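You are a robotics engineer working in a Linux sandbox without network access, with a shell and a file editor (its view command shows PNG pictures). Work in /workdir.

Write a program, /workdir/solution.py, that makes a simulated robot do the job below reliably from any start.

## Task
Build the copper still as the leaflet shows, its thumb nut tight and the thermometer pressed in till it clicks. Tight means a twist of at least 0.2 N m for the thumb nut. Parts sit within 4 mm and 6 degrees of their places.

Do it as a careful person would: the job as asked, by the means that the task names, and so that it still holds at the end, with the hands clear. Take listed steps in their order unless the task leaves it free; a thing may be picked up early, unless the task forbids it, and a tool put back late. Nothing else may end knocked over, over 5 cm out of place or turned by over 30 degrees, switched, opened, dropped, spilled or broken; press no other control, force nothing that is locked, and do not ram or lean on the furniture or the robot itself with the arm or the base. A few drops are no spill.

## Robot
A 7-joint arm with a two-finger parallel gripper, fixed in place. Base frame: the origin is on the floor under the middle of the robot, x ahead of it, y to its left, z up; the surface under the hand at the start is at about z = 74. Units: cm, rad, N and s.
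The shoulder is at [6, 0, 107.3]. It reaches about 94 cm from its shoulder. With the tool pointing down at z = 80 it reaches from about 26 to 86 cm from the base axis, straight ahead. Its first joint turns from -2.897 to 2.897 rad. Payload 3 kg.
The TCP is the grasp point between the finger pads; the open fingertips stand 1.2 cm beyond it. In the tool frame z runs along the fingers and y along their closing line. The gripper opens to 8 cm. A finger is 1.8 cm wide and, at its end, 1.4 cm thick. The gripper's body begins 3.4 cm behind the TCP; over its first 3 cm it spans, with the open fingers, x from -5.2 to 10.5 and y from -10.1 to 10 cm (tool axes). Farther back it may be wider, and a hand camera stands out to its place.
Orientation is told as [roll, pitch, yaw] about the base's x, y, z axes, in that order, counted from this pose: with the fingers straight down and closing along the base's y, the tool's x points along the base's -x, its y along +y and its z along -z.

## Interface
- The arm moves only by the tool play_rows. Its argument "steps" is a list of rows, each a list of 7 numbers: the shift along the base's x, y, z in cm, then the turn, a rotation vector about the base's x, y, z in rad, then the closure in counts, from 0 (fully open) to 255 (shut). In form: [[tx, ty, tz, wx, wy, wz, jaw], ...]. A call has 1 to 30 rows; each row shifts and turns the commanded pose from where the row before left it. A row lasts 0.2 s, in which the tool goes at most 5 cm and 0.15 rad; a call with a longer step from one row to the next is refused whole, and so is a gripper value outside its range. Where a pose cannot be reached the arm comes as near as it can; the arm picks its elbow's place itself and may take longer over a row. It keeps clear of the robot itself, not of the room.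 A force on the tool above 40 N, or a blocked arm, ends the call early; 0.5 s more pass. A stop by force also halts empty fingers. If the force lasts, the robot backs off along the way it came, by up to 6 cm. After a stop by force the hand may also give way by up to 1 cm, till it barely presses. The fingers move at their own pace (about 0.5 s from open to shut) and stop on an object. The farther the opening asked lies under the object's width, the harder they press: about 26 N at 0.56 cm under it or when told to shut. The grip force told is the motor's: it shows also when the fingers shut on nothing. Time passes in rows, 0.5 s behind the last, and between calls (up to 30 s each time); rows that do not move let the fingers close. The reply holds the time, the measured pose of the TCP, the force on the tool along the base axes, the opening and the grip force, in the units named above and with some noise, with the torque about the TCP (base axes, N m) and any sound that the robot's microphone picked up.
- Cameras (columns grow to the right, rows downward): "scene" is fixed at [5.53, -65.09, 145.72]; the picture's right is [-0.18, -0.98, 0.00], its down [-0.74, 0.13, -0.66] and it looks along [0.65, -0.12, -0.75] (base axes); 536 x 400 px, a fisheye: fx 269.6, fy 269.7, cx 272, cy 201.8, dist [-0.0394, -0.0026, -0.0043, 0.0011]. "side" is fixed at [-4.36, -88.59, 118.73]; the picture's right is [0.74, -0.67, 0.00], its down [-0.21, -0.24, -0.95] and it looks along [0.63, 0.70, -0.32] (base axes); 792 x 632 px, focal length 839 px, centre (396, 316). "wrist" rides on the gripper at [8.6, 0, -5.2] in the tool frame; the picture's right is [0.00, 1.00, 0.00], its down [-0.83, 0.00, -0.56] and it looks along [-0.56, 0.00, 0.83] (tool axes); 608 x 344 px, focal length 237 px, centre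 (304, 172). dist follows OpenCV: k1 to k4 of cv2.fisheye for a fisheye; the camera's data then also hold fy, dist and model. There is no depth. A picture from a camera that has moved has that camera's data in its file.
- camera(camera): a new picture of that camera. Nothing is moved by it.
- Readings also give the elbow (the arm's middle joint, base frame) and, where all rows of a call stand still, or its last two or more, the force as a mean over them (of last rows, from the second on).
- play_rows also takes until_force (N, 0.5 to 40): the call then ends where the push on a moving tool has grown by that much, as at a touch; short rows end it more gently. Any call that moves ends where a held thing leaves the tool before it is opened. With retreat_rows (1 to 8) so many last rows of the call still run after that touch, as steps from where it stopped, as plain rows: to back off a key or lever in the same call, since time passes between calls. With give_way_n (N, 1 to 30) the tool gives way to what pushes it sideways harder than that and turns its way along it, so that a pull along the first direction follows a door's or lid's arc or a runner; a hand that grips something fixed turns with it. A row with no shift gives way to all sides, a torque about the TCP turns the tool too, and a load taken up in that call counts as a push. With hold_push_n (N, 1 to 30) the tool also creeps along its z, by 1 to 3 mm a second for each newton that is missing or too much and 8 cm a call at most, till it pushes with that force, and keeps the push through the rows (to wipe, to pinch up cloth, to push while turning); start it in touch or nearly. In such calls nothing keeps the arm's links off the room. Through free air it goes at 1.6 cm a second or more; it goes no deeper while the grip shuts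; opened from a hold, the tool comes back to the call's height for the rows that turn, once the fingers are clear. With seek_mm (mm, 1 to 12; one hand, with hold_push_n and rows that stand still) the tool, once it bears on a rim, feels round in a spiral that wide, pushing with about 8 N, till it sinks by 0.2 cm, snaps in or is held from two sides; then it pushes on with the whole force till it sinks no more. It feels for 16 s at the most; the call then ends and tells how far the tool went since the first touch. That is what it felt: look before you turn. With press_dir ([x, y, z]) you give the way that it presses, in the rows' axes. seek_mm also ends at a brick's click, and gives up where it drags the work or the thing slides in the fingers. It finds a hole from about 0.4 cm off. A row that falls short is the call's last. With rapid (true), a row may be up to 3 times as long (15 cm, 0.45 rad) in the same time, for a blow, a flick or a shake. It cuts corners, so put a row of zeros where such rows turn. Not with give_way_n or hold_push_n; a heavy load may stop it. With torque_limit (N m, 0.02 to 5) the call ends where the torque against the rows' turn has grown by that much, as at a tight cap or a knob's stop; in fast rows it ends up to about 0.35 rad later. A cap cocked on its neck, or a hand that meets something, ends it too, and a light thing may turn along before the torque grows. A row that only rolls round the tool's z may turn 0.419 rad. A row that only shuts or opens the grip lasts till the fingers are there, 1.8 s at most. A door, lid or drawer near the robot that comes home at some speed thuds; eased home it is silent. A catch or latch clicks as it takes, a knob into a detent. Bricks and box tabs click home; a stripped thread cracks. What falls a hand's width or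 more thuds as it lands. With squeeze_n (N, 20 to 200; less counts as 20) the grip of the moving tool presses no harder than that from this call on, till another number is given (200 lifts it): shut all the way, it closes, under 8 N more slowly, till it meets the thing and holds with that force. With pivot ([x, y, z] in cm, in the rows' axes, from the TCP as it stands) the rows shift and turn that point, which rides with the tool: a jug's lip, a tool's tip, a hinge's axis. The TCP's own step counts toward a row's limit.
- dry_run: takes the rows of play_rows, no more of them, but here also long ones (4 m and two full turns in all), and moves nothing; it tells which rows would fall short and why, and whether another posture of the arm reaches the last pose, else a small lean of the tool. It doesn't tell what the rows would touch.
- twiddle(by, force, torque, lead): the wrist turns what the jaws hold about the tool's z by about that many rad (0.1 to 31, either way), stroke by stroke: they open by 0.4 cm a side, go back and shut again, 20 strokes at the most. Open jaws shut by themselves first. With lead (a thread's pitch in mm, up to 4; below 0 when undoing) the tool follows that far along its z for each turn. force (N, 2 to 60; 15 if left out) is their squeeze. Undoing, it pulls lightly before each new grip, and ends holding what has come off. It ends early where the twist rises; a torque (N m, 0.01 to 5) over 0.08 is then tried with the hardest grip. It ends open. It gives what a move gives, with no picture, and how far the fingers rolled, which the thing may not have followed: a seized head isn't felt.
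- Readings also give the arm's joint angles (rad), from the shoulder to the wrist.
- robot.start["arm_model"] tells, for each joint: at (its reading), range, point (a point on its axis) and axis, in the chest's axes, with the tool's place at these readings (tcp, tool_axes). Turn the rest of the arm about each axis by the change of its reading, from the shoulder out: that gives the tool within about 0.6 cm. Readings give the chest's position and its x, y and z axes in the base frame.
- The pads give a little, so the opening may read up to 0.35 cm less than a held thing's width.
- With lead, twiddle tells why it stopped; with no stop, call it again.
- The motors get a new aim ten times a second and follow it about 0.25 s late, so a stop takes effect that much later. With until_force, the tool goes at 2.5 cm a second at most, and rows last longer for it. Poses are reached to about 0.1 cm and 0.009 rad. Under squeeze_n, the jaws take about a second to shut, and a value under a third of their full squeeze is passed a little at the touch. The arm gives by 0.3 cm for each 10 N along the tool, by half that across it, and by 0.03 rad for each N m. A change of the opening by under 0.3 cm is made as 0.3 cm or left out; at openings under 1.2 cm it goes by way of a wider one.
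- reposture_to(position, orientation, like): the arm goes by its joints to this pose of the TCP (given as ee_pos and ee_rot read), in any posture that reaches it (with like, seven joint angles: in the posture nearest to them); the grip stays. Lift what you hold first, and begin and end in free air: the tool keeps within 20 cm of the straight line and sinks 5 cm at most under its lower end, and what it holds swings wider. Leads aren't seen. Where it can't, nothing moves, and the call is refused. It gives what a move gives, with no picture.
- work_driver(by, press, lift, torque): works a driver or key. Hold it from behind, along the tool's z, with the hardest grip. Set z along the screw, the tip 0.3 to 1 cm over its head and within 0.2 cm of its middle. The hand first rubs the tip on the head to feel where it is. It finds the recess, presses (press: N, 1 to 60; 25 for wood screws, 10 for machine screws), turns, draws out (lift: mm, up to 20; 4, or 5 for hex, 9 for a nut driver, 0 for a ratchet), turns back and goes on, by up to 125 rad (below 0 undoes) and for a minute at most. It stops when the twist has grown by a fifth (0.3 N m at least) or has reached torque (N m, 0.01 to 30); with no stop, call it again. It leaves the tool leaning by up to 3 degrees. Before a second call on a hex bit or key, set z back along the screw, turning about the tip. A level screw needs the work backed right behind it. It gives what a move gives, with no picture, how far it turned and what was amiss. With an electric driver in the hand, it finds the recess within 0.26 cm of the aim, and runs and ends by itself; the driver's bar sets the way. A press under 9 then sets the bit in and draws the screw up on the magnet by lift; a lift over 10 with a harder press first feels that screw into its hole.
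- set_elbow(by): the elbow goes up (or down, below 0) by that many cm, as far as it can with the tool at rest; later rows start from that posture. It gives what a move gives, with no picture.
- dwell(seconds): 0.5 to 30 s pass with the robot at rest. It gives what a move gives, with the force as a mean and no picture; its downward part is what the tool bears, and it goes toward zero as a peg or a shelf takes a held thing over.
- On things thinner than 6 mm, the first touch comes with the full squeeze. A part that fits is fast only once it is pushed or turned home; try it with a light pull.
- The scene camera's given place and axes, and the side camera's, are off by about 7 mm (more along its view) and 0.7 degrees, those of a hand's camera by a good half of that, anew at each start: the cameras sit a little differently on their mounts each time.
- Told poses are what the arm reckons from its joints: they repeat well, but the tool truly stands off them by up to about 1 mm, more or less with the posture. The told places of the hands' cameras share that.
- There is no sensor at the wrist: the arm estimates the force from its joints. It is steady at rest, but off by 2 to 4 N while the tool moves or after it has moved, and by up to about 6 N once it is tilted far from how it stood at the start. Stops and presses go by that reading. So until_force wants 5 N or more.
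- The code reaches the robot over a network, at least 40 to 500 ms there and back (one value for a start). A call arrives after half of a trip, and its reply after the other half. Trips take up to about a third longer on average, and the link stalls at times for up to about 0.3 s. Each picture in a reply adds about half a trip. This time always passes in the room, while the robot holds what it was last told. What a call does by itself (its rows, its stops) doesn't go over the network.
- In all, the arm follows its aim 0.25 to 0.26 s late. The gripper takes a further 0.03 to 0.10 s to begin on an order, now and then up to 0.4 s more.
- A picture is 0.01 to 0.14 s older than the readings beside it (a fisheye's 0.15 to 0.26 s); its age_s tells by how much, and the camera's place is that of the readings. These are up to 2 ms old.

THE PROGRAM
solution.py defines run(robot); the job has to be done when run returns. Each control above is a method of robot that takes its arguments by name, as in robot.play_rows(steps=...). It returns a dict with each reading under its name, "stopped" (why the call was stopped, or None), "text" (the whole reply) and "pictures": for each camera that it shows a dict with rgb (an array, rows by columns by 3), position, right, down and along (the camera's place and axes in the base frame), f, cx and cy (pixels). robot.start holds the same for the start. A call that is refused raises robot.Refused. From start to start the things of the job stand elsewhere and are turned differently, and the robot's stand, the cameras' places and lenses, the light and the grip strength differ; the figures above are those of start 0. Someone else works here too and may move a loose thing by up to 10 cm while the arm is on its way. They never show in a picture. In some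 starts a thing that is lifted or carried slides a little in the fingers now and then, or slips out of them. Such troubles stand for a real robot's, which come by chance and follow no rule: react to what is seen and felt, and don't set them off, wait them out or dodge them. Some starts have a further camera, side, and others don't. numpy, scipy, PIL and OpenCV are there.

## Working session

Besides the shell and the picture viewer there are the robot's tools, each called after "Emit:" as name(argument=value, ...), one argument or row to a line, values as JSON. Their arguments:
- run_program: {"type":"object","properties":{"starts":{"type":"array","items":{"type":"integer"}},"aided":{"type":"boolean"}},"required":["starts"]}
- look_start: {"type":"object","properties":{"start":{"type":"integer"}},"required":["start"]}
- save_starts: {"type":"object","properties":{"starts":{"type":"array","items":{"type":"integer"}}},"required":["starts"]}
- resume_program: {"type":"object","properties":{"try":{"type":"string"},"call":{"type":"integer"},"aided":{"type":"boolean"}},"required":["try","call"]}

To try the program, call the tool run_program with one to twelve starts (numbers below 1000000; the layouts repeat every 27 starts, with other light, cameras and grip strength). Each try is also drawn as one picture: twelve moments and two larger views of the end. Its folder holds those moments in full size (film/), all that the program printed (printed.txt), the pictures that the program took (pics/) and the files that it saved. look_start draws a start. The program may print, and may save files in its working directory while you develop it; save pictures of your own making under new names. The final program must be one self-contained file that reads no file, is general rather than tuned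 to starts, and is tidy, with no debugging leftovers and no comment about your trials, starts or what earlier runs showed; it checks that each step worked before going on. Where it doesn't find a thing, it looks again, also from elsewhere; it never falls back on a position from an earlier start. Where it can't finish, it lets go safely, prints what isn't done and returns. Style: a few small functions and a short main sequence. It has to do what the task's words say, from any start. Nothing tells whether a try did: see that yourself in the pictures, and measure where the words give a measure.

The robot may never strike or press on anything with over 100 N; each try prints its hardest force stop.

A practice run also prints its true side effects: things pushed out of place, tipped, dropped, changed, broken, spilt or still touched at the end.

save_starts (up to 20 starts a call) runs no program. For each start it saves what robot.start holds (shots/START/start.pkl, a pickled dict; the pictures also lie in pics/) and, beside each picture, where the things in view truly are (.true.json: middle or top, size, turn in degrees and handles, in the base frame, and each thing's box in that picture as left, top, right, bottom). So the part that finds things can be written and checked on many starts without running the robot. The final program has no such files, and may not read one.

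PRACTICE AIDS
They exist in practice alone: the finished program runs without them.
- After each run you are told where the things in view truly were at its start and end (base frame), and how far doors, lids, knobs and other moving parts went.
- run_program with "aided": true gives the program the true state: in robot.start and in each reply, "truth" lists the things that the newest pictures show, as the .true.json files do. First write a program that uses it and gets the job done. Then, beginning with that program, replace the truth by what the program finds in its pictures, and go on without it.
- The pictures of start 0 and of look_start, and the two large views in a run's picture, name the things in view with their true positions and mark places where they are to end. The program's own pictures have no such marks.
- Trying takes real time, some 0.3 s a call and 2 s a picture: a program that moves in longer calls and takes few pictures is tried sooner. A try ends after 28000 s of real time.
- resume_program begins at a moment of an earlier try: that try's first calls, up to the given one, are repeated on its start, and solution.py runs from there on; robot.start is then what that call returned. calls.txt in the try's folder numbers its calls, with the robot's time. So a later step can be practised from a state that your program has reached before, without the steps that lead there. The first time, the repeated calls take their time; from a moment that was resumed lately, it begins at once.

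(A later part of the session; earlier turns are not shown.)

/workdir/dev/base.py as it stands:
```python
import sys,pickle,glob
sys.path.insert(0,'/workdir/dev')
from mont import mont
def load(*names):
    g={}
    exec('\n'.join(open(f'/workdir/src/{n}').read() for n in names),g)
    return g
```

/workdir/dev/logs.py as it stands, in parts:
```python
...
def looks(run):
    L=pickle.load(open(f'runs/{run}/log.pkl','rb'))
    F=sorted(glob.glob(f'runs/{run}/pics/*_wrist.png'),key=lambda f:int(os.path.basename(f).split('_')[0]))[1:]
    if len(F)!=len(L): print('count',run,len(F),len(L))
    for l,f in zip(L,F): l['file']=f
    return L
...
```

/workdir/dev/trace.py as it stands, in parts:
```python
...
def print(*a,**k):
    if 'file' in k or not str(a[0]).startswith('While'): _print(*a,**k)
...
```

```bash
cd /workdir && awk '/MOVE neck -> neck/{f=1} f' runs/024_start114/trace.txt | grep -v "slid False" | cut -c1-190 | head -14; echo =====; awk '/MOVE neck -> neck/{f=1} f' runs/024_start117/trace.txt | grep -v "slid False" | cut -c1-190 | head -52
```

```text
 693 1281s  87c MOVE neck -> neck seat
 696 1290s  87c straighten
 702 1298s  87c refine neck 0.77 [-0.33  0.43  0.  ] err [-0.13  0.18 -0.4 ] tilt 0/3 yaw -144/-144.0
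 706 1303s  88c grasp neck [0.  0.  4.4] lean 0 [-0.47 75.97 78.4   1.1   0.    0.  ] dq [ 0.01  0.   -0.01 -0.    0.01  0.   -0.01]
 713 1311s  88c held neck corr [-0.03  0.01 -0.16] err [-0.53  0.59 -0.7 ] tilt 0/26 yaw -145/-145.0 w 1.09
 720 1322s  89c hand neck 0.56 [0. 0. 0.] 0.0 err [-1.69 -0.13 -1.18] tilt 1/70 yaw -90/-90.0 w 1.06
 724 1330s  89c   down False [-0.02  0.11 -0.51] [-0.7, -0.4, -0.2]
 726 1332s  89c   [ play_rows None thud [55.13, -9.72, 105.23] ]
 736 1351s  90c about neck 0.20 3 [55.09 -9.42 97.89] err [-5.91  0.17 24.29] tilt 0/71 yaw -89/-163.0 seat [-0.11  0.28 -0.51]
 736 1351s  90c LOSE neck inspect
 747 1381s  92c refine neck 0.15 [-0.88  0.94  0.  ] err [  9.59 -29.8    2.05] tilt 0/71 yaw -89/-163.0
 747 1381s  96c refine neck 0.75 [-0.02  0.    0.  ] err [-22.85  16.09   0.44] tilt 178/71 yaw -36/-163.0
 747 1381s  96c refine neck 0.71 [-0.76  0.47  0.  ] err [-23.59  16.56   0.44] tilt 178/71 yaw 146/-163.0
 747 1381s  96c search neck 0.75 [38.23  6.49 79.44] 178 err [-22.85  16.09   0.44] tilt 178/71 yaw -36/-163.0
=====
 693 1244s  81c MOVE neck -> neck seat
 696 1251s  81c straighten
 702 1258s  82c refine neck 0.90 [ 0.1  -0.01  0.  ] err [ 0.07 -0.09  0.  ] tilt 0/0 yaw 166/166.0
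 706 1262s  82c grasp neck [0.  0.  4.4] lean 0 [-0.59 45.73 78.4   0.35  0.    0.  ] dq [ 0.24  0.01 -0.22 -0.    0.1   0.   -0.07]
 713 1270s  82c held neck corr [ 0.01 -0.03 -0.17] err [ 0.07 -0.05 -0.  ] tilt 0/0 yaw 166/166.0 w 1.1
 714 1270s  82c   [ play_rows stopped in row 3: the held thing left the tool; the commanded pose is  None [43.98, -25.44, 81.42] ]
 714 1272s  82c TROUBLE stopped in row 3: the held thing left the tool; the commanded pose is now the measured one
 714 1272s  82c LOSE neck recover
 717 1275s  82c recovered
 727 1293s  83c refine neck 0.19 [-1.08  0.46  0.  ] err [25.19 -2.77  3.35] tilt 0/93 yaw -106/174.0
 727 1293s  84c refine neck 0.79 [0.   0.01 0.  ] err [-0.06 -0.09 -0.01] tilt 94/93 yaw 174/174.0
 727 1293s  84c refine neck 0.25 [-0.39 -1.72  0.  ] err [-0.41 -1.83 -0.01] tilt 94/93 yaw -7/174.0
 727 1293s  84c search neck 0.79 [ 43.4  -24.61  75.17] 94 err [-0.06 -0.09 -0.01] tilt 94/93 yaw 174/174.0
 738 1324s  85c refine neck 0.00 False 
 738 1324s  85c refine neck 0.80 [-0.  0.  0.] err [-0.02 -0.05 -0.01] tilt 94/93 yaw 175/174.0
 738 1324s  86c refine neck 0.22 [ 0.07 -1.67  0.  ] err [ 0.07 -1.73 -0.01] tilt 94/93 yaw -6/174.0
 738 1324s  86c search neck 0.80 [ 43.44 -24.57  75.17] 94 err [-0.02 -0.05 -0.01] tilt 94/93 yaw 175/174.0
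 738 1324s  86c about neck 0.71 3 [ 43.42 -24.64  75.29] err [-0.03 -0.1  -0.06] tilt 98/93 yaw 175/174.0 seat [ -6.9  -29.54 -23.11]
 738 1324s  91c MOVE neck -> neck park
 741 1340s  94c straighten
 747 1348s  94c refine neck 0.84 [0.02 0.01 0.  ] err [ 0.01 -0.04 -0.01] tilt 94/93 yaw 175/174.0
 751 1354s  96c grasp neck [-0.   -0.6   4.36] lean 94 [-0.66 47.01 75.47  0.57  0.    0.  ] dq [ 0.07  0.   -0.06  0.    0.06  0.   -0.04]
 758 1362s  96c held neck corr [-0.03  0.09 -0.  ] err [ 0.01 -0.05 -0.02] tilt 94/94 yaw 175/175.0 w 1.1
 765 1369s  97c hand neck 0.75 [ 0.   -0.01 -0.  ] 0.0 err [-0.05 -0.07  0.09] tilt 94/94 yaw -150/-150.0 w 1.1
 769 1375s  97c   down True [0.08 0.02 0.  ] [-0.7, 0.7, 0.1]
 781 1394s  97c about neck 0.79 3 [ 35.3  -28.51  75.18] err [-0.04 -0.13 -0.01] tilt 94/93 yaw -149/-150.0 seat [-15.03 -33.41 -23.22]
 781 1394s 103c MOVE neck -> neck park
 788 1410s 106c refine neck 0.82 [-0.01 -0.    0.  ] err [-0.05 -0.13 -0.01] tilt 94/93 yaw -150/-150.0
 792 1417s 108c grasp neck [-0.   -0.6   4.36] lean 94 [-0.8  45.12 75.47  1.33  0.   -0.  ] dq [ 0.19  0.   -0.17 -0.    0.13  0.   -0.09]
 799 1424s 108c held neck corr [-0.03  0.13 -0.01] err [-0.04 -0.06 -0.01] tilt 94/94 yaw -150/-150.0 w 1.1
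 805 1430s 109c hand neck 0.73 [ 0.  0. -0.] 0.0 err [-0.05 -0.07  0.16] tilt 94/94 yaw -150/-150.0 w 1.1
 807 1433s 109c   down True [-0.07  0.    0.02] [-0.1, 0.3, 0.1]
 819 1453s 109c about neck 0.79 3 [ 35.22 -28.47  75.2 ] err [-0.02 -0.1   0.01] tilt 94/93 yaw -150/-150.0 seat [-15.1  -33.37 -23.2 ]
 819 1453s 115c MOVE neck -> neck park
 826 1468s 118c refine neck 0.81 [-0.    0.01  0.  ] err [-0.02 -0.09  0.01] tilt 94/93 yaw -150/-150.0
 830 1475s 120c grasp neck [-0.   -0.6   4.36] lean 94 [-0.8  45.04 75.49  1.33  0.   -0.  ] dq [ 0.53  0.04 -0.46 -0.01  0.38  0.03 -0.27]
 837 1483s 120c held neck corr [-0.01  0.11 -0.01] err [-0.01 -0.03  0.  ] tilt 94/94 yaw -149/-149.0 w 1.1
 843 1488s 121c hand neck 0.79 [ 0. -0. -0.] 0.0 err [-0.08 -0.1   0.13] tilt 94/94 yaw -150/-150.0 w 1.1
 847 1493s 121c   down True [0.01 0.08 0.01] [0.2, 1.8, -0.4]
 859 1513s 121c about neck 0.78 3 [ 35.31 -28.39  75.19] err [-0.04 -0.12 -0.  ] tilt 94/93 yaw -150/-150.0 seat [-15.01 -33.29 -23.21]
 859 1513s 126c MOVE neck -> neck park
 862 1528s 129c straighten
 868 1538s 129c refine neck 0.83 [-0.01 -0.    0.  ] err [-0.05 -0.12 -0.  ] tilt 94/93 yaw -150/-150.0
 872 1544s 132c grasp neck [-0.   -0.6   4.36] lean 94 [-0.8  45.04 75.48  1.32  0.   -0.  ] dq [ 0.13  0.   -0.11 -0.    0.08  0.   -0.06]
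 879 1552s 132c held neck corr [-0.05  0.13 -0.01] err [ 0.02 -0.07 -0.  ] tilt 94/94 yaw -150/-150.0 w 1.1
 885 1557s 132c hand neck 0.75 [ 0.   -0.01 -0.  ] 0.0 err [-0.04 -0.08  0.16] tilt 94/94 yaw -150/-150.0 w 1.1
 889 1562s 132c   down True [ 0.02 -0.03  0.  ] [0.8, 2.7, 2.2]
 901 1583s 133c about neck 0.78 3 [ 35.28 -28.53  75.17] err [ 0.04 -0.05 -0.01] tilt 94/93 yaw -150/-150.0 seat [-15.04 -33.42 -23.23]
 901 1583s 138c MOVE neck -> neck park
 908 1598s 141c refine neck 0.67 [-0.47 -0.25  0.  ] err [-0.44 -0.3  -0.01] tilt 94/93 yaw -150/-150.0
 912 1604s 143c grasp neck [-0.   -0.6   4.36] lean 94 [-0.81 44.97 75.47  1.34 -0.   -0.  ] dq [ 0.46  0.03 -0.4  -0.01  0.32  0.02 -0.23]
 919 1612s 143c held neck corr [-0.04  0.26  0.06] err [-0.42 -0.35 -0.01] tilt 94/94 yaw -150/-150.0 w 1.1
```

```bash
cd /workdir && cat > /tmp/a.py <<'E'
import sys;sys.path.insert(0,'/workdir/dev')
from logs import *
L=looks('024_start114')
ims=[]
for c in (702,713,720,1039):
    l=min(L,key=lambda l:abs(l['call']-c));T=l['truth']
    print(l['call'],l['tool'][:3,3],{n:(T[n]['centre'],T[n]['tilt'],T[n]['yaw']) for n in ('neck',) if n in T})
    ims.append(cv2.imread(l['file'])[::-1,::-1])
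cv2.imwrite('/tmp/v.png',np.vstack([np.hstack(ims[:2]),np.hstack(ims[2:])]))
print([(l['call'],l['truth']['neck']['centre'],l['truth']['neck']['tilt']) for l in L if 'neck' in l['truth']][:200:12])
E
export OMP_NUM_THREADS=1 OPENBLAS_NUM_THREADS=1; python /tmp/a.py; grep neck runs/024_start114/trace.txt | head -5 | cut -c1-170;  awk '/ 650 .*TROUBLE/{f=1} f' runs/024_start132/trace.txt | grep -v "slid False\|refine" | cut -c1-190 | head -32
```

```text
702 [ 74.06 -34.88  84.45] {'neck': ([73.8, -34.7, 77.1], 3, -144.0)}
713 [ 73.69 -34.49  78.34] {'neck': ([74.2, -35.1, 77.4], 26, -145.0)}
720 [ 55.13  -9.76 106.  ] {'neck': ([56.8, -9.7, 105.7], 70, -90.0)}
1039 [ 66.1  -14.76  93.43] {'neck': ([61.0, -9.6, 76.3], 71, -163.0)}
[(4, [73.8, -34.7, 77.1], 3), (46, [73.8, -34.7, 77.1], 3), (85, [73.8, -34.7, 77.1], 3), (124, [73.8, -34.7, 77.1], 3), (207, [73.8, -34.7, 77.1], 3), (291, [73.8, -34.7, 77.1], 3), (376, [73.8, -34.7, 77.1], 3), (461, [73.8, -34.7, 77.1], 3), (543, [73.8, -34.7, 77.1], 3), (650, [73.8, -34.7, 77.1], 3), (732, [61.0, -9.6, 76.3], 71), (773, [61.0, -9.6, 76.3], 71), (812, [61.0, -9.6, 76.3], 71), (858, [61.0, -9.6, 76.3], 71), (895, [61.0, -9.6, 76.3], 71), (941, [61.0, -9.6, 76.3], 71), (981, [61.0, -9.6, 76.3], 71)]
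  65   99s  26c refine neck 0.65 [-0.11 -0.11  0.  ] err [ 0.2  -0.24 -0.4 ] tilt 0/3 yaw -139/-144.0
  65   99s  27c refine neck 0.52 [-0.29 -0.03  0.  ] err [ 0.03 -0.17 -0.4 ] tilt 0/3 yaw 39/-144.0
  65   99s  27c search neck 0.65 [ 74.   -34.94  74.  ] 0 err [ 0.2  -0.24 -0.4 ] tilt 0/3 yaw -139/-144.0
 693 1281s  87c MOVE neck -> neck seat
 702 1298s  87c refine neck 0.77 [-0.33  0.43  0.  ] err [-0.13  0.18 -0.4 ] tilt 0/3 yaw -144/-144.0
 650 1211s  77c TROUBLE stopped in row 9: the held thing left the tool; the commanded pose is now the measured one
 650 1211s  77c LOSE neck recover
 653 1215s  77c recovered
 663 1232s  80c search neck 0.76 [ 50.   -23.01  75.17] 94 err [ 0.01 -0.04 -0.01] tilt 94/93 yaw -37/-36.0
 675 1268s  82c search neck 0.76 [ 49.98 -23.    75.17] 94 err [-0.02 -0.04 -0.01] tilt 94/93 yaw -36/-36.0
 675 1268s  83c about neck 0.71 3 [ 49.99 -23.02  75.07] err [-0.01 -0.05  0.01] tilt 91/93 yaw -36/-36.0 seat [-10.28 -27.95 -23.33]
 675 1268s  90c MOVE neck -> neck park
 686 1297s  97c grasp neck [ 0.   -0.6   4.36] lean 94 [-0.4  50.57 75.47 -0.25 -0.    0.  ] dq [ 0.61  0.07 -0.55 -0.02  0.5   0.06 -0.36]
 693 1305s  97c held neck corr [0.07 0.12 0.01] err [-0.05 -0.03 -0.02] tilt 94/94 yaw -37/-37.0 w 1.12
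 699 1315s  97c hand neck 0.75 [-0.   -0.01 -0.  ] 0.0 err [-0.03 -0.01  0.11] tilt 94/94 yaw -120/-120.0 w 1.12
 703 1321s  97c   down True [ 0.06 -0.04 -0.02] [-1.3, -0.9, 2.2]
 710 1332s  97c straighten
 717 1345s  98c about neck 0.79 3 [ 49.23 -25.85  75.29] err [-0.05  0.    0.03] tilt 95/93 yaw -120/-120.0 seat [-11.04 -30.78 -23.11]
 717 1345s 100c MOVE neck -> neck seat
 729 1369s 105c grasp neck [ 7.   -0.74  2.14] lean 48 [-0.67 53.1  75.89  0.14 -0.01  0.83] dq [ 0.17  0.02 -0.25  0.    0.16 -0.   -0.1 ]
 736 1377s 105c held neck corr [-0.04 -0.02  0.01] err [-0.03  0.04 -0.01] tilt 96/94 yaw -120/-120.0 w 1.98
 744 1390s 105c hand neck 0.72 [-0.07  0.   -0.07] 0.0 err [-0.01 -0.07 -0.02] tilt 0/2 yaw -90/-89.0 w 1.98
 748 1397s 105c   down True [ 0.01 -0.03  0.37] [-1.9, 0.2, 1.5]
 749 1397s 105c SEEK neck [-0.05 -0.04 -0.01]  the held thing left the tool; the commanded pose is  
 749 1399s 105c TROUBLE the neck slipped out
 749 1399s 105c LOSE neck recover
 752 1403s 105c recovered
 762 1420s 109c search neck 0.72 [83.19 -5.3  79.4 ] 180 err [ 22.89 -10.2  -24.4 ] tilt 180/0 yaw -13/-91.0
 774 1456s 110c search neck 0.00 False False 
 774 1456s 110c about neck 0.00 3 False  False
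 789 1484s 111c straighten
 795 1492s 115c search neck 0.83 [60.16  4.88 98.7 ] 0 err [-0.14 -0.02  0.3 ] tilt 0/0 yaw -91/-91.0
 805 1515s 117c search neck 0.82 [60.04  4.86 98.52] 2 err [-0.15 -0.02  0.12] tilt 2/0 yaw -91/-91.0
 805 1515s 117c about neck 0.82 3 [60.21  4.87 98.55] err [-0.09 -0.03  0.15] tilt 0/0 yaw -91/-91.0 seat [-0.06 -0.06  0.15]
 805 1515s 117c MOVE thermometer -> thermometer seat
 817 1535s 118c grasp thermometer [0.  0.  2.9] lean 0 [-0.37 71.56 79.1   0.04  0.    0.  ] dq [ 0.5   0.13 -0.65 -0.03  0.62  0.11 -0.32]
 824 1544s 118c held thermometer corr [-0.    0.02 -0.05] err [-0.04 -0.01  0.  ] tilt 0/0 w 3.07
```

View /tmp/v.png

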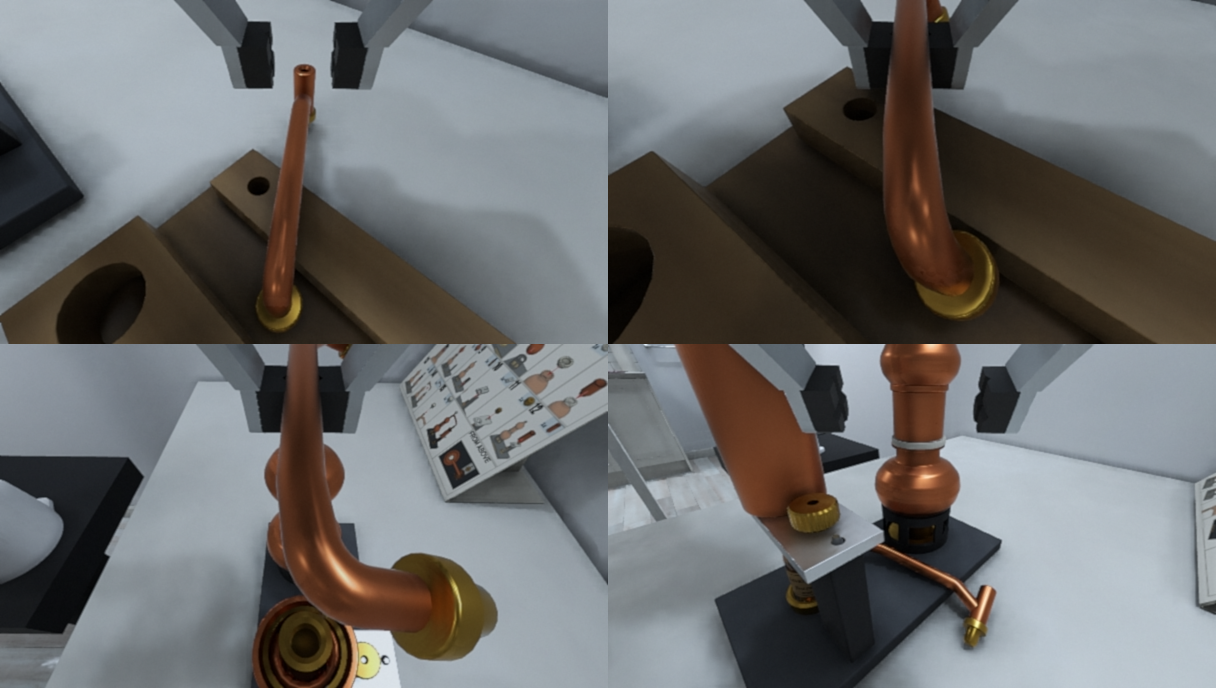

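```bash
cd /workdir && wc -l src/*.py && cat src/a_geom.py src/b_kit.py
```

```text
  268 src/a_geom.py
  103 src/b_kit.py
  305 src/c_view.py
  356 src/d_plan.py
   67 src/e_arm.py
  222 src/f_bench.py
  283 src/g_job.py
 1604 total
"""Builds the copper still as its leaflet shows. Lengths are in cm, angles in rad, forces in N."""
from collections import Counter
from contextlib import suppress
from dataclasses import dataclass
from functools import cache, cached_property
from itertools import product
from operator import itemgetter

import cv2
import numpy as np
from scipy import ndimage
from scipy.linalg import block_diag
from scipy.sparse import coo_matrix, csgraph
from scipy.spatial import ConvexHull, Delaunay, cKDTree
from scipy.spatial.transform import Rotation

UP = np.array([0.0, 0.0, 1.0])


# ------------------------------------------------------------------ geometry

def unit(v):
    v = np.asarray(v, float)
    return v / (np.linalg.norm(v, axis=-1, keepdims=True) + 1e-12)


def rot(vector):
    return cv2.Rodrigues(np.asarray(vector, float))[0]


def rotvec(matrix):
    return Rotation.from_matrix(matrix).as_rotvec()


def pose(position=(0, 0, 0), turn=(0, 0, 0)):
    """A 4 x 4 pose from a position and a rotation (vector or matrix)."""
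    result = np.eye(4)
    result[:3, :3] = turn if np.ndim(turn) == 2 else rot(turn)
    result[:3, 3] = position
    return result


def poses(positions, turns):
    """An array of poses from arrays of positions and rotation vectors."""
    result = np.tile(np.eye(4), (len(turns), 1, 1))
    result[:, :3, :3], result[:, :3, 3] = Rotation.from_rotvec(turns).as_matrix(), positions
    return result


def inverse(frame):
    return pose(-frame[:3, :3].T @ frame[:3, 3], frame[:3, :3].T)


def carry(frame, points):
    return np.asarray(points, float) @ frame[:3, :3].T + frame[:3, 3]


def carry_all(frames, points):
    frames = np.float32(frames)
    return np.float32(points) @ frames[:, :3, :3].transpose(0, 2, 1) + frames[:, None, :3, 3]


def shifted(frame, by):
    return pose(frame[:3, 3] + by, frame[:3, :3])


def turned(frame, vector, about=None):
    """The pose turned by a rotation vector (base axes) about a point, by default its origin."""
    about = frame[:3, 3] if about is None else np.asarray(about)
    return pose(about, vector) @ shifted(frame, -about)


def apart(a, b, lever=10):
    """How far two poses are apart, a turn counting as on a lever."""
    return np.linalg.norm(a[:3, 3] - b[:3, 3]) + lever * np.linalg.norm(rotvec(a[:3, :3] @ b[:3, :3].T))


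def yaw_of(frame):
    return np.arctan2(frame[..., 1, 0], frame[..., 0, 0])


def tilt_of(frame):
    return np.arccos(np.clip(frame[..., 2, 2], -1, 1))


def heading(angle):
    return np.stack([np.cos(angle), np.sin(angle), np.zeros_like(angle)], -1)


def wrapped(angle):
    return (angle + np.pi) % (2 * np.pi) - np.pi


def grid(*axes):
    return np.stack(np.meshgrid(*axes, indexing="ij"), -1).reshape(-1, len(axes))


def in_blocks(function, array, size):
    """Applies a function to a long array piece by piece, to spare memory."""
    return np.concatenate([function(block) for block in np.array_split(array, len(array) // size + 1)])


def thinned(points, spacing):
    return points[np.unique(np.rint(points / spacing), axis=0, return_index=True)[1]]


def along(a, b, spacing):
    """Evenly spread points between a and b, without the ends."""
    a, b = np.asarray(a, float), np.asarray(b, float)
    count = max(1, int(round(np.linalg.norm(b - a) / spacing)))
    return a + (np.arange(count)[:, None] + 0.5) / count * (b - a)


# ------------------------------------------------------------------ solids
# Each solid tells its signed distance from points, and its edges (points, tangents) for an eye.

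class Lathe:
    """A closed (radius, height) outline, anticlockwise, turned about an upright axis.
    A third number marks a corner that shows as a circle."""
    CELL = 0.04

    def __init__(self, outline, at=(0, 0)):
        self.at = np.array([*at, 0.0])
        self.marked = [len(corner) > 2 for corner in outline]
        self.outline = np.array([corner[:2] for corner in outline], float)
        radius, (low, high) = self.outline[:, 0].max(), np.sort(self.outline[:, 1])[[0, -1]]
        self.bounds = self.at + [[-radius, -radius, low], [radius, radius, high]]
        self.origin = np.array([0, low - 1])
        filled = np.zeros((int((high - low + 2) / self.CELL), int((radius + 1) / self.CELL)), np.uint8)
        cv2.fillPoly(filled, [np.int32(np.round((self.outline - self.origin) / self.CELL * 16))], 1, shift=4)
        inside, outside = (ndimage.distance_transform_edt(cells) for cells in (filled, 1 - filled))
        self.field = (outside - inside + filled) * self.CELL

    def distance(self, points):
        points = points - self.at
        cell = np.stack([points[..., 2] - self.origin[1], np.hypot(points[..., 0], points[..., 1])], -1) / self.CELL
        index = np.clip(np.rint(cell), 0, np.array(self.field.shape) - 1).astype(int)
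        near, beyond = self.field[index[..., 0], index[..., 1]], np.abs(cell - index) * self.CELL
        return near + np.where(near > 0.5, np.hypot(beyond[..., 0], beyond[..., 1]), 0)

    def edges(self, eye, spacing):
        eye = eye - self.at
        reach, bearing = np.hypot(eye[0], eye[1]) + 1e-6, np.arctan2(eye[1], eye[0])
        corners = self.outline
        steps = np.roll(corners, -1, 0) - corners
        normals = unit(steps[:, ::-1] * [1, -1])
        level = normals[:, 0] * corners[:, 0] + normals[:, 1] * (corners[:, 1] - eye[2])
        for i, (radius, height) in enumerate(corners):
            if radius > 0:
                angles = along([0], [2 * np.pi], min(0.4, spacing / radius))[:, 0]
                facing = [normals[k, 0] * reach * np.cos(angles) > level[k] for k in (i - 1, i)]
                angles = bearing + angles[self.marked[i] | (facing[0] != facing[1])]
                yield self.at + radius * heading(angles) + height * UP, heading(angles + np.pi / 2)
            if abs(level[i]) < normals[i, 0] * reach:
                for sign in (-1, 1):
                    plane = np.stack([heading(bearing + sign * np.arccos(level[i] / normals[i, 0] / reach)), UP])
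                    points = along(corners[i], corners[i] + steps[i], spacing) @ plane
                    yield self.at + points, np.tile(unit(steps[i]) @ plane, (len(points), 1))


class Block:
    """A box between two corners; its lowest edges are left out where they lie in shadow."""

    def __init__(self, low, high, foot=False):
        self.foot, self.bounds = foot, np.array([low, high], float)

    def distance(self, points):
        beyond = np.maximum(self.bounds[0] - points, points - self.bounds[1])
        return np.linalg.norm(np.maximum(beyond, 0), axis=-1) + np.minimum(beyond.max(-1), 0)

    def edges(self, eye, spacing):
        for axis, corner in product(range(3), product((0, 1), repeat=3)):
            if corner[axis] == 0 and (axis == 2 or corner[2] or self.foot):
                start = self.bounds[corner, range(3)]
                step = np.eye(3)[axis] * (self.bounds[1] - self.bounds[0])
                points = along(start, start + step, spacing)
                yield points, np.tile(unit(step), (len(points), 1))


class Pipe:
    """A round tube along a path."""

    def __init__(self, radius, path):
        self.radius, self.path = radius, np.array(path, float)
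        self.bounds = np.array([self.path.min(0) - radius, self.path.max(0) + radius])

    def distance(self, points):
        gaps = []
        for a, b in zip(self.path, self.path[1:]):
            share = np.clip((points - a) @ (b - a) / np.sum((b - a) ** 2), 0, 1)
            gaps.append(np.linalg.norm(points - a - share[..., None] * (b - a), axis=-1))
        return np.min(gaps, 0) - self.radius

    def edges(self, eye, spacing):
        for a, b in zip(self.path, self.path[1:]):
            points = along(a, b, spacing)
            side = self.radius * unit(np.cross(b - a, eye - a))
            yield np.vstack([points + side, points - side]), np.tile(unit(b - a), (2 * len(points), 1))


class Shape:
    """A rigid thing made of solids, the most telling one first, with the rims (x, y, z, radius) of its holes.
    Only the first hole is wide enough to count as room."""

    def __init__(self, *solids, rims=(), spacing=0.25):
        self.solids, self.rims, self.spacing = solids, rims, spacing
        corners = np.vstack([solid.bounds for solid in solids])
        self.bounds = np.array([corners.min(0), corners.max(0)])
        self.middle = self.bounds.mean(0)
        self.radius = np.linalg.norm(self.bounds[1] - self.middle)
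        self.aspects = {}

    @cached_property
    def cloud(self):
        """Points spread over the surface."""
        step = 2.2 * self.spacing
        points = grid(*(np.arange(low - step / 2, high + step, step) for low, high in self.bounds.T))
        points = points[np.abs(self.distance(points) - 0.3 * step) < 0.6 * step]
        slope = unit(np.stack([self.distance(points + e) - self.distance(points - e) for e in 0.1 * np.eye(3)], 1))
        return np.float32(np.clip(points - slope * self.distance(points)[:, None], *self.bounds))

    @cached_property
    def probes(self):
        """A dozen points far apart on the first solid, at which colours are sampled."""
        points = self.cloud[self.solids[0].distance(self.cloud) < 0.1]
        chosen = [points[0]]
        for _ in range(12):
            chosen.append(points[np.linalg.norm(points[:, None] - chosen, axis=-1).min(1).argmax()])
        return np.array(chosen[1:])

    def distance(self, points):
        distance = np.min([solid.distance(points) for solid in self.solids], 0)
        for x, y, _, radius in self.rims[:1]:
            distance = np.maximum(distance, radius - np.hypot(points[..., 0] - x, points[..., 1] - y))
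        return distance

    def hides(self, points, eye, depth=-0.02):
        """Whether the way from each point to the eye leads through this shape."""
        rays = unit(eye - points)
        nearest = np.sum((self.middle - points) * rays, 1)
        close = np.linalg.norm(points + rays * nearest[:, None] - self.middle, axis=1) < self.radius
        active, gone = np.flatnonzero(close), np.maximum(nearest - self.radius, 0.08)
        end = np.minimum(nearest + self.radius, np.linalg.norm(eye - points, axis=1))
        hidden = np.zeros(len(points), bool)
        while len(active):
            gap = self.distance(points[active] + rays[active] * gone[active, None])
            hidden[active] = gap < depth
            gone[active] += np.maximum(0.7 * (gap - depth), 0.1)
            active = active[~hidden[active] & (gone[active] < end[active])]
        return hidden

    def edges(self, eye):
        """Points and tangents of the edges that show from the eye, all in the shape's own axes."""
        found = [edge for solid in self.solids for edge in solid.edges(eye, self.spacing)]
        for *centre, radius in self.rims:
            angles = along([0], [2 * np.pi], min(0.4, self.spacing / radius))[:, 0]
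            found.append((centre + radius * heading(angles), heading(angles + np.pi / 2)))
        points, tangents = (np.vstack(column) for column in zip(*found))
        shown = ~self.hides(points, eye)
        return points[shown], tangents[shown]

    def aspect(self, way):
        """A thinned set of edges as seen from afar along a direction given in whole numbers."""
        if way not in self.aspects:
            points, tangents = self.edges(self.middle + 30 * unit(way))
            chosen = np.linspace(0, len(points) - 1, int(30 + 4 * self.radius)).astype(int)
            self.aspects[way] = np.float32([points[chosen], points[chosen] + 0.1 * tangents[chosen]])
        return self.aspects[way]


# ------------------------------------------------------------------ the kit

TABLE = 74.0
TABLE_TOP = np.array([[-63.5, -33.5], [55.5, 45.0]])    # corners in the base's axes, with walls left and behind


@dataclass
class Part:
    """A part's shape (origin under its foot) and its seat in the axes of what it sits on."""
    shape: Shape
    colours: str
    on: str = None
    seat: tuple = (0, 0, 0)
    depth: float = 0.0      # how far it goes down into or over its seat
    grips: tuple = ()       # x, y, z, width, turn of the jaws about z, and a cost
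    round: bool = True
    proud: float = 0.35     # how high over its seat it may stop and still be in
    play: float = 0.12      # how far it can be set off the middle of its seat


def spigot(x):
    return Lathe([(0, 0), (.4, 0), (.6, .4), (.6, 1.1), (1.03, 1.1), (1.03, 1.65), (0, 1.65)], (x, 0))


KIT = {
    "base": Part(Shape(
        Block([-14, -7.5, 0], [14, 7.5, 1.72]), Block([5.93, 2.67, 1.7], [8.07, 6.74, 11.22]),
        Lathe([(2.13, 1.72), (3.64, 1.72), (3.64, 2.22, 1), (2.13, 2.22, 1)], (-7, -1.2)),
        Lathe([(1.7, 1.72), (2.29, 1.72), (2.29, 2.77, 1), (1.7, 2.77, 1)], (7, -1.2)),
        Lathe([(0, 11.2), (.29, 11.2), (.29, 13.12), (0, 13.12)], (7, 3.8)),
        Lathe([(0, 11.2), (.23, 11.2), (.23, 12.32), (0, 12.32)], (7, 6)), spacing=0.3), "dark", round=False),
    "board": Part(Shape(
        Block([-10.5, -7.5, 0], [10.5, 7.5, .8]), Block([-10, -6.75, .8], [0, -.75, 3.4]),
        Block([-9.4, 2.8, .8], [9.4, 6.35, 2.75]), Block([3.4, -6.85, .8], [9.6, -6.1, 2]),
        Block([3.4, 1.2, .8], [9.6, 1.9, 2]),
        rims=[(-7.2, -3.75, 3.4, 1.68), (-7, 4.55, 2.75, .6), (7, 4.55, 2.75, .6)], spacing=0.3), "wood", round=False),
    "leaflet": Part(Shape(
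        Block([10.6, 2.4, 0], [19.7, 7.3, .02]), Block([-21, .35, -.3], [21, 30.8, 0]), spacing=0.6),
        "dark", round=False),
    "burner": Part(Shape(Lathe([
        (0, 0), (1.8, 0), (1.96, .15), (1.96, 2.1), (1.8, 2.33), (.83, 2.62), (.83, 2.87, 1), (.39, 2.9), (.39, 3.35),
        (.28, 3.35), (.28, 3.72), (0, 3.72)])),
        "brass", "base", (-7, -1.2, 1.8), 0.5, [(0, 0, 2.05, 3.95, 0, 0)]),
    "stove": Part(Shape(
        Lathe([(3.38, 3.9), (4.24, 3.88), (4.15, 5), (3.4, 4.94)]),
        Lathe([(3.9, 0), (4.18, 0), (4.24, 1.22), (3.77, 1.21)])),
        "dark", "base", (-7, -1.2, 1.8), 3.5, [(0, 3.8, 4.6, .85, 0, 0)]),
    "pot": Part(Shape(Lathe([
        (0, 0), (3.23, 0), (4.39, 1), (4.83, 2), (4.94, 3), (4.72, 4), (3.93, 5), (3.06, 5.8), (2.38, 6.2),
        (2.44, 7.1), (2.81, 7.24), (2.88, 7.5, 1), (2.07, 7.5, 1), (2.05, 1), (0, 1)])),
        "copper", "stove", (0, 0, 4.4), 0.6, [(0, 0, 7.5, 5.7, 0, 0)]),
    "seal": Part(Shape(Lathe([(1.84, 0), (2, 0), (2, .9), (2.83, .9), (2.83, 1.4, 1), (1.79, 1.38, 1)])),
        "pale", "pot", (0, 0, 6.7), 0.8, [(0, 2.3, 1.75, 1.05, 0, 0)], proud=0.45),
    "column": Part(Shape(Lathe([
        (1.4, 0), (1.65, 0), (1.65, 1), (2.56, 1.2), (2.61, 5.5), (2.77, 5.53), (2.78, 5.96), (2.37, 6, 1),
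        (2.3, 1.4), (1.4, 1.2)])),
        "copper", "seal", (0, 0, .2), 1.2, [(0, 0, 5.6, 5.55, 0, 0), (0, 0, 3.5, 5.2, 0, 1)], proud=0.6),
    "basket": Part(Shape(
        Lathe([(0, 2.6), (2.07, 2.6), (2.07, 2.95, 1), (0, 2.9)]),
        Lathe([(0, 0), (2.18, 0), (2.2, 2.8), (.3, 2.8), (.3, 4.85), (.68, 4.85), (.68, 6.2), (0, 6.2)])),
        "purple pale", "column", (0, 0, 1.6), 4.4, [(0, 0, 6, 1.35, 0, 0), (0, 0, 2.4, 4.35, 0, 1)]),
    "head": Part(Shape(Lathe([
        (0, 0), (2.08, 0), (2.22, .9), (2.77, 1.2), (3.5, 2.1), (3.66, 2.9), (3.37, 3.8), (2.42, 4.8), (1.25, 5.6),
        (1.08, 6), (1.09, 7.8, 1), (.73, 7.8, 1), (.65, 6), (0, 6)])),
        "copper", "column", (0, 0, 4.8), 3.0, [(0, 0, 7.6, 2.15, 0, 0)]),
    "bottle": Part(Shape(Lathe([
        (0, 0), (1.33, 0), (1.54, .2), (1.59, 5.16), (1.33, 5.83), (.98, 6.2), (.87, 7.9), (.63, 7.9, 1), (0, 7.6)])),
        "amber", "base", (7, -1.2, 1.8), 1.1, [(0, 0, 7.5, 1.8, 0, 0), (0, 0, 4.2, 3.15, 0, 1)]),
    "bracket": Part(Shape(Block([-2.4, -5.4, 0], [2.4, 5.4, .8], True),
                          rims=[(0, -2.75, .8, 1.65), (0, 2.25, .8, .32), (0, 4.45, .8, .32)]),
        "pale", "base", (7, 1.55, 11.3), 1.8,
        [*((0, y, .85, 4.8, np.pi / 2, abs(y) / 4) for y in (-2.4, 0, 1.4, 2.6, 4)), (0, -4.92, .85, .96, 0, 12)],
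        round=False),
    "nut": Part(Shape(Lathe([(.3, 0), (.8, 0), (.8, .4), (1.33, .4), (1.33, 1.6, 1), (.3, 1.6, 1)])),
        "brass", "base", (7, 3.8, 12.1), 1.1, [(0, 0, 1.55, 2.65, 0, 0)], proud=0.85),
    "jacket": Part(Shape(Lathe([
        (0, 0), (.35, 0), (.35, 1.4), (1.6, 1.4), (1.6, 2.4), (2.76, 2.29), (2.79, 11.3), (2.92, 11.4),
        (2.92, 11.77), (2.57, 11.8, 1), (2.5, 2.8), (0, 2.8)])),
        "copper", "bracket", (0, -2.75, -1.4), 2.2, [(0, 0, 11.4, 5.85, 0, 0), (0, 0, 8, 5.55, 0, 1)]),
    "coil": Part(Shape(
        Lathe([(0, 0), (2.25, 0), (2.4, .35), (2.18, .5), (2.18, 7.3), (0, 7.3)]),
        Lathe([(2.14, 7.9), (2.41, 7.9), (2.41, 8.4), (2.14, 8.4)]),
        Lathe([(0, 11.15), (1.07, 11.15), (1.1, 13.1), (.85, 13.1), (.65, 12.98, 1), (.6, 11.5), (0, 11.5)])),
        "copper brass", "jacket", (0, 0, 2.7), 9.1, [(0, 0, 12.3, 2.15, 0, 0), (0, 0, 5, 4.4, 0, 1)]),
    "neck": Part(Shape(
        Pipe(.55, [(-7, 0, 2.9), (-4, 0, 4.4), (4.4, 0, 4.4), (6.2, 0, 4.1), (6.9, 0, 3.3), (7, 0, 1.6)]),
        Lathe([(0, 1.65), (.78, 1.65), (.78, 5.4, 1), (.33, 5.4, 1), (.3, 4), (0, 4)], (-7, 0)),
        spigot(-7), spigot(7)),
        "copper brass", "head", (7, 0, 6.5), 1.3,
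        [*((x, 0, 4.4, 1.1, 0, x * x / 8) for x in (-3.5, -2.3, 0, 2.7, 5)), (7, 0, 1.2, 2.06, np.pi / 2, 12),
         *((-7, 0, 5, 1.56, turn, 6) for turn in (-0.5, 0, 0.5))], round=False),
    "thermometer": Part(Shape(Lathe([(0, 0), (.25, 0), (.25, 1.8), (1.58, 1.8), (1.57, 3, 1), (0, 3)])),
        "pale", "neck", (-7, 0, 4.2), 1.2, [(0, 0, 2.9, 3.15, 0, 0)], proud=0.85, play=0),
}
STEPS = [name for name, part in KIT.items() if part.on]
ON_BOARD = {"bracket": (6.5, -2.4, 2), "thermometer": (-1.6, -4.8, 2.2), "jacket": (-7.2, -3.75, 1.1),
            "neck": (0, 4.55, 1.65)}
SET_DOWN = {"jacket": [89], "thermometer": [53], "bracket": [0], "neck": [0, 94, -94]}    # tilts in degrees
SEAT_PLAY = {"bracket": (0.6, 0.25), "nut": (1.0, 0.15), "thermometer": (1.1, 0.15)}    # height and lean while loose
NUT_TWIST = 0.3
LEAFLET_SLOPE = np.radians(60)
```

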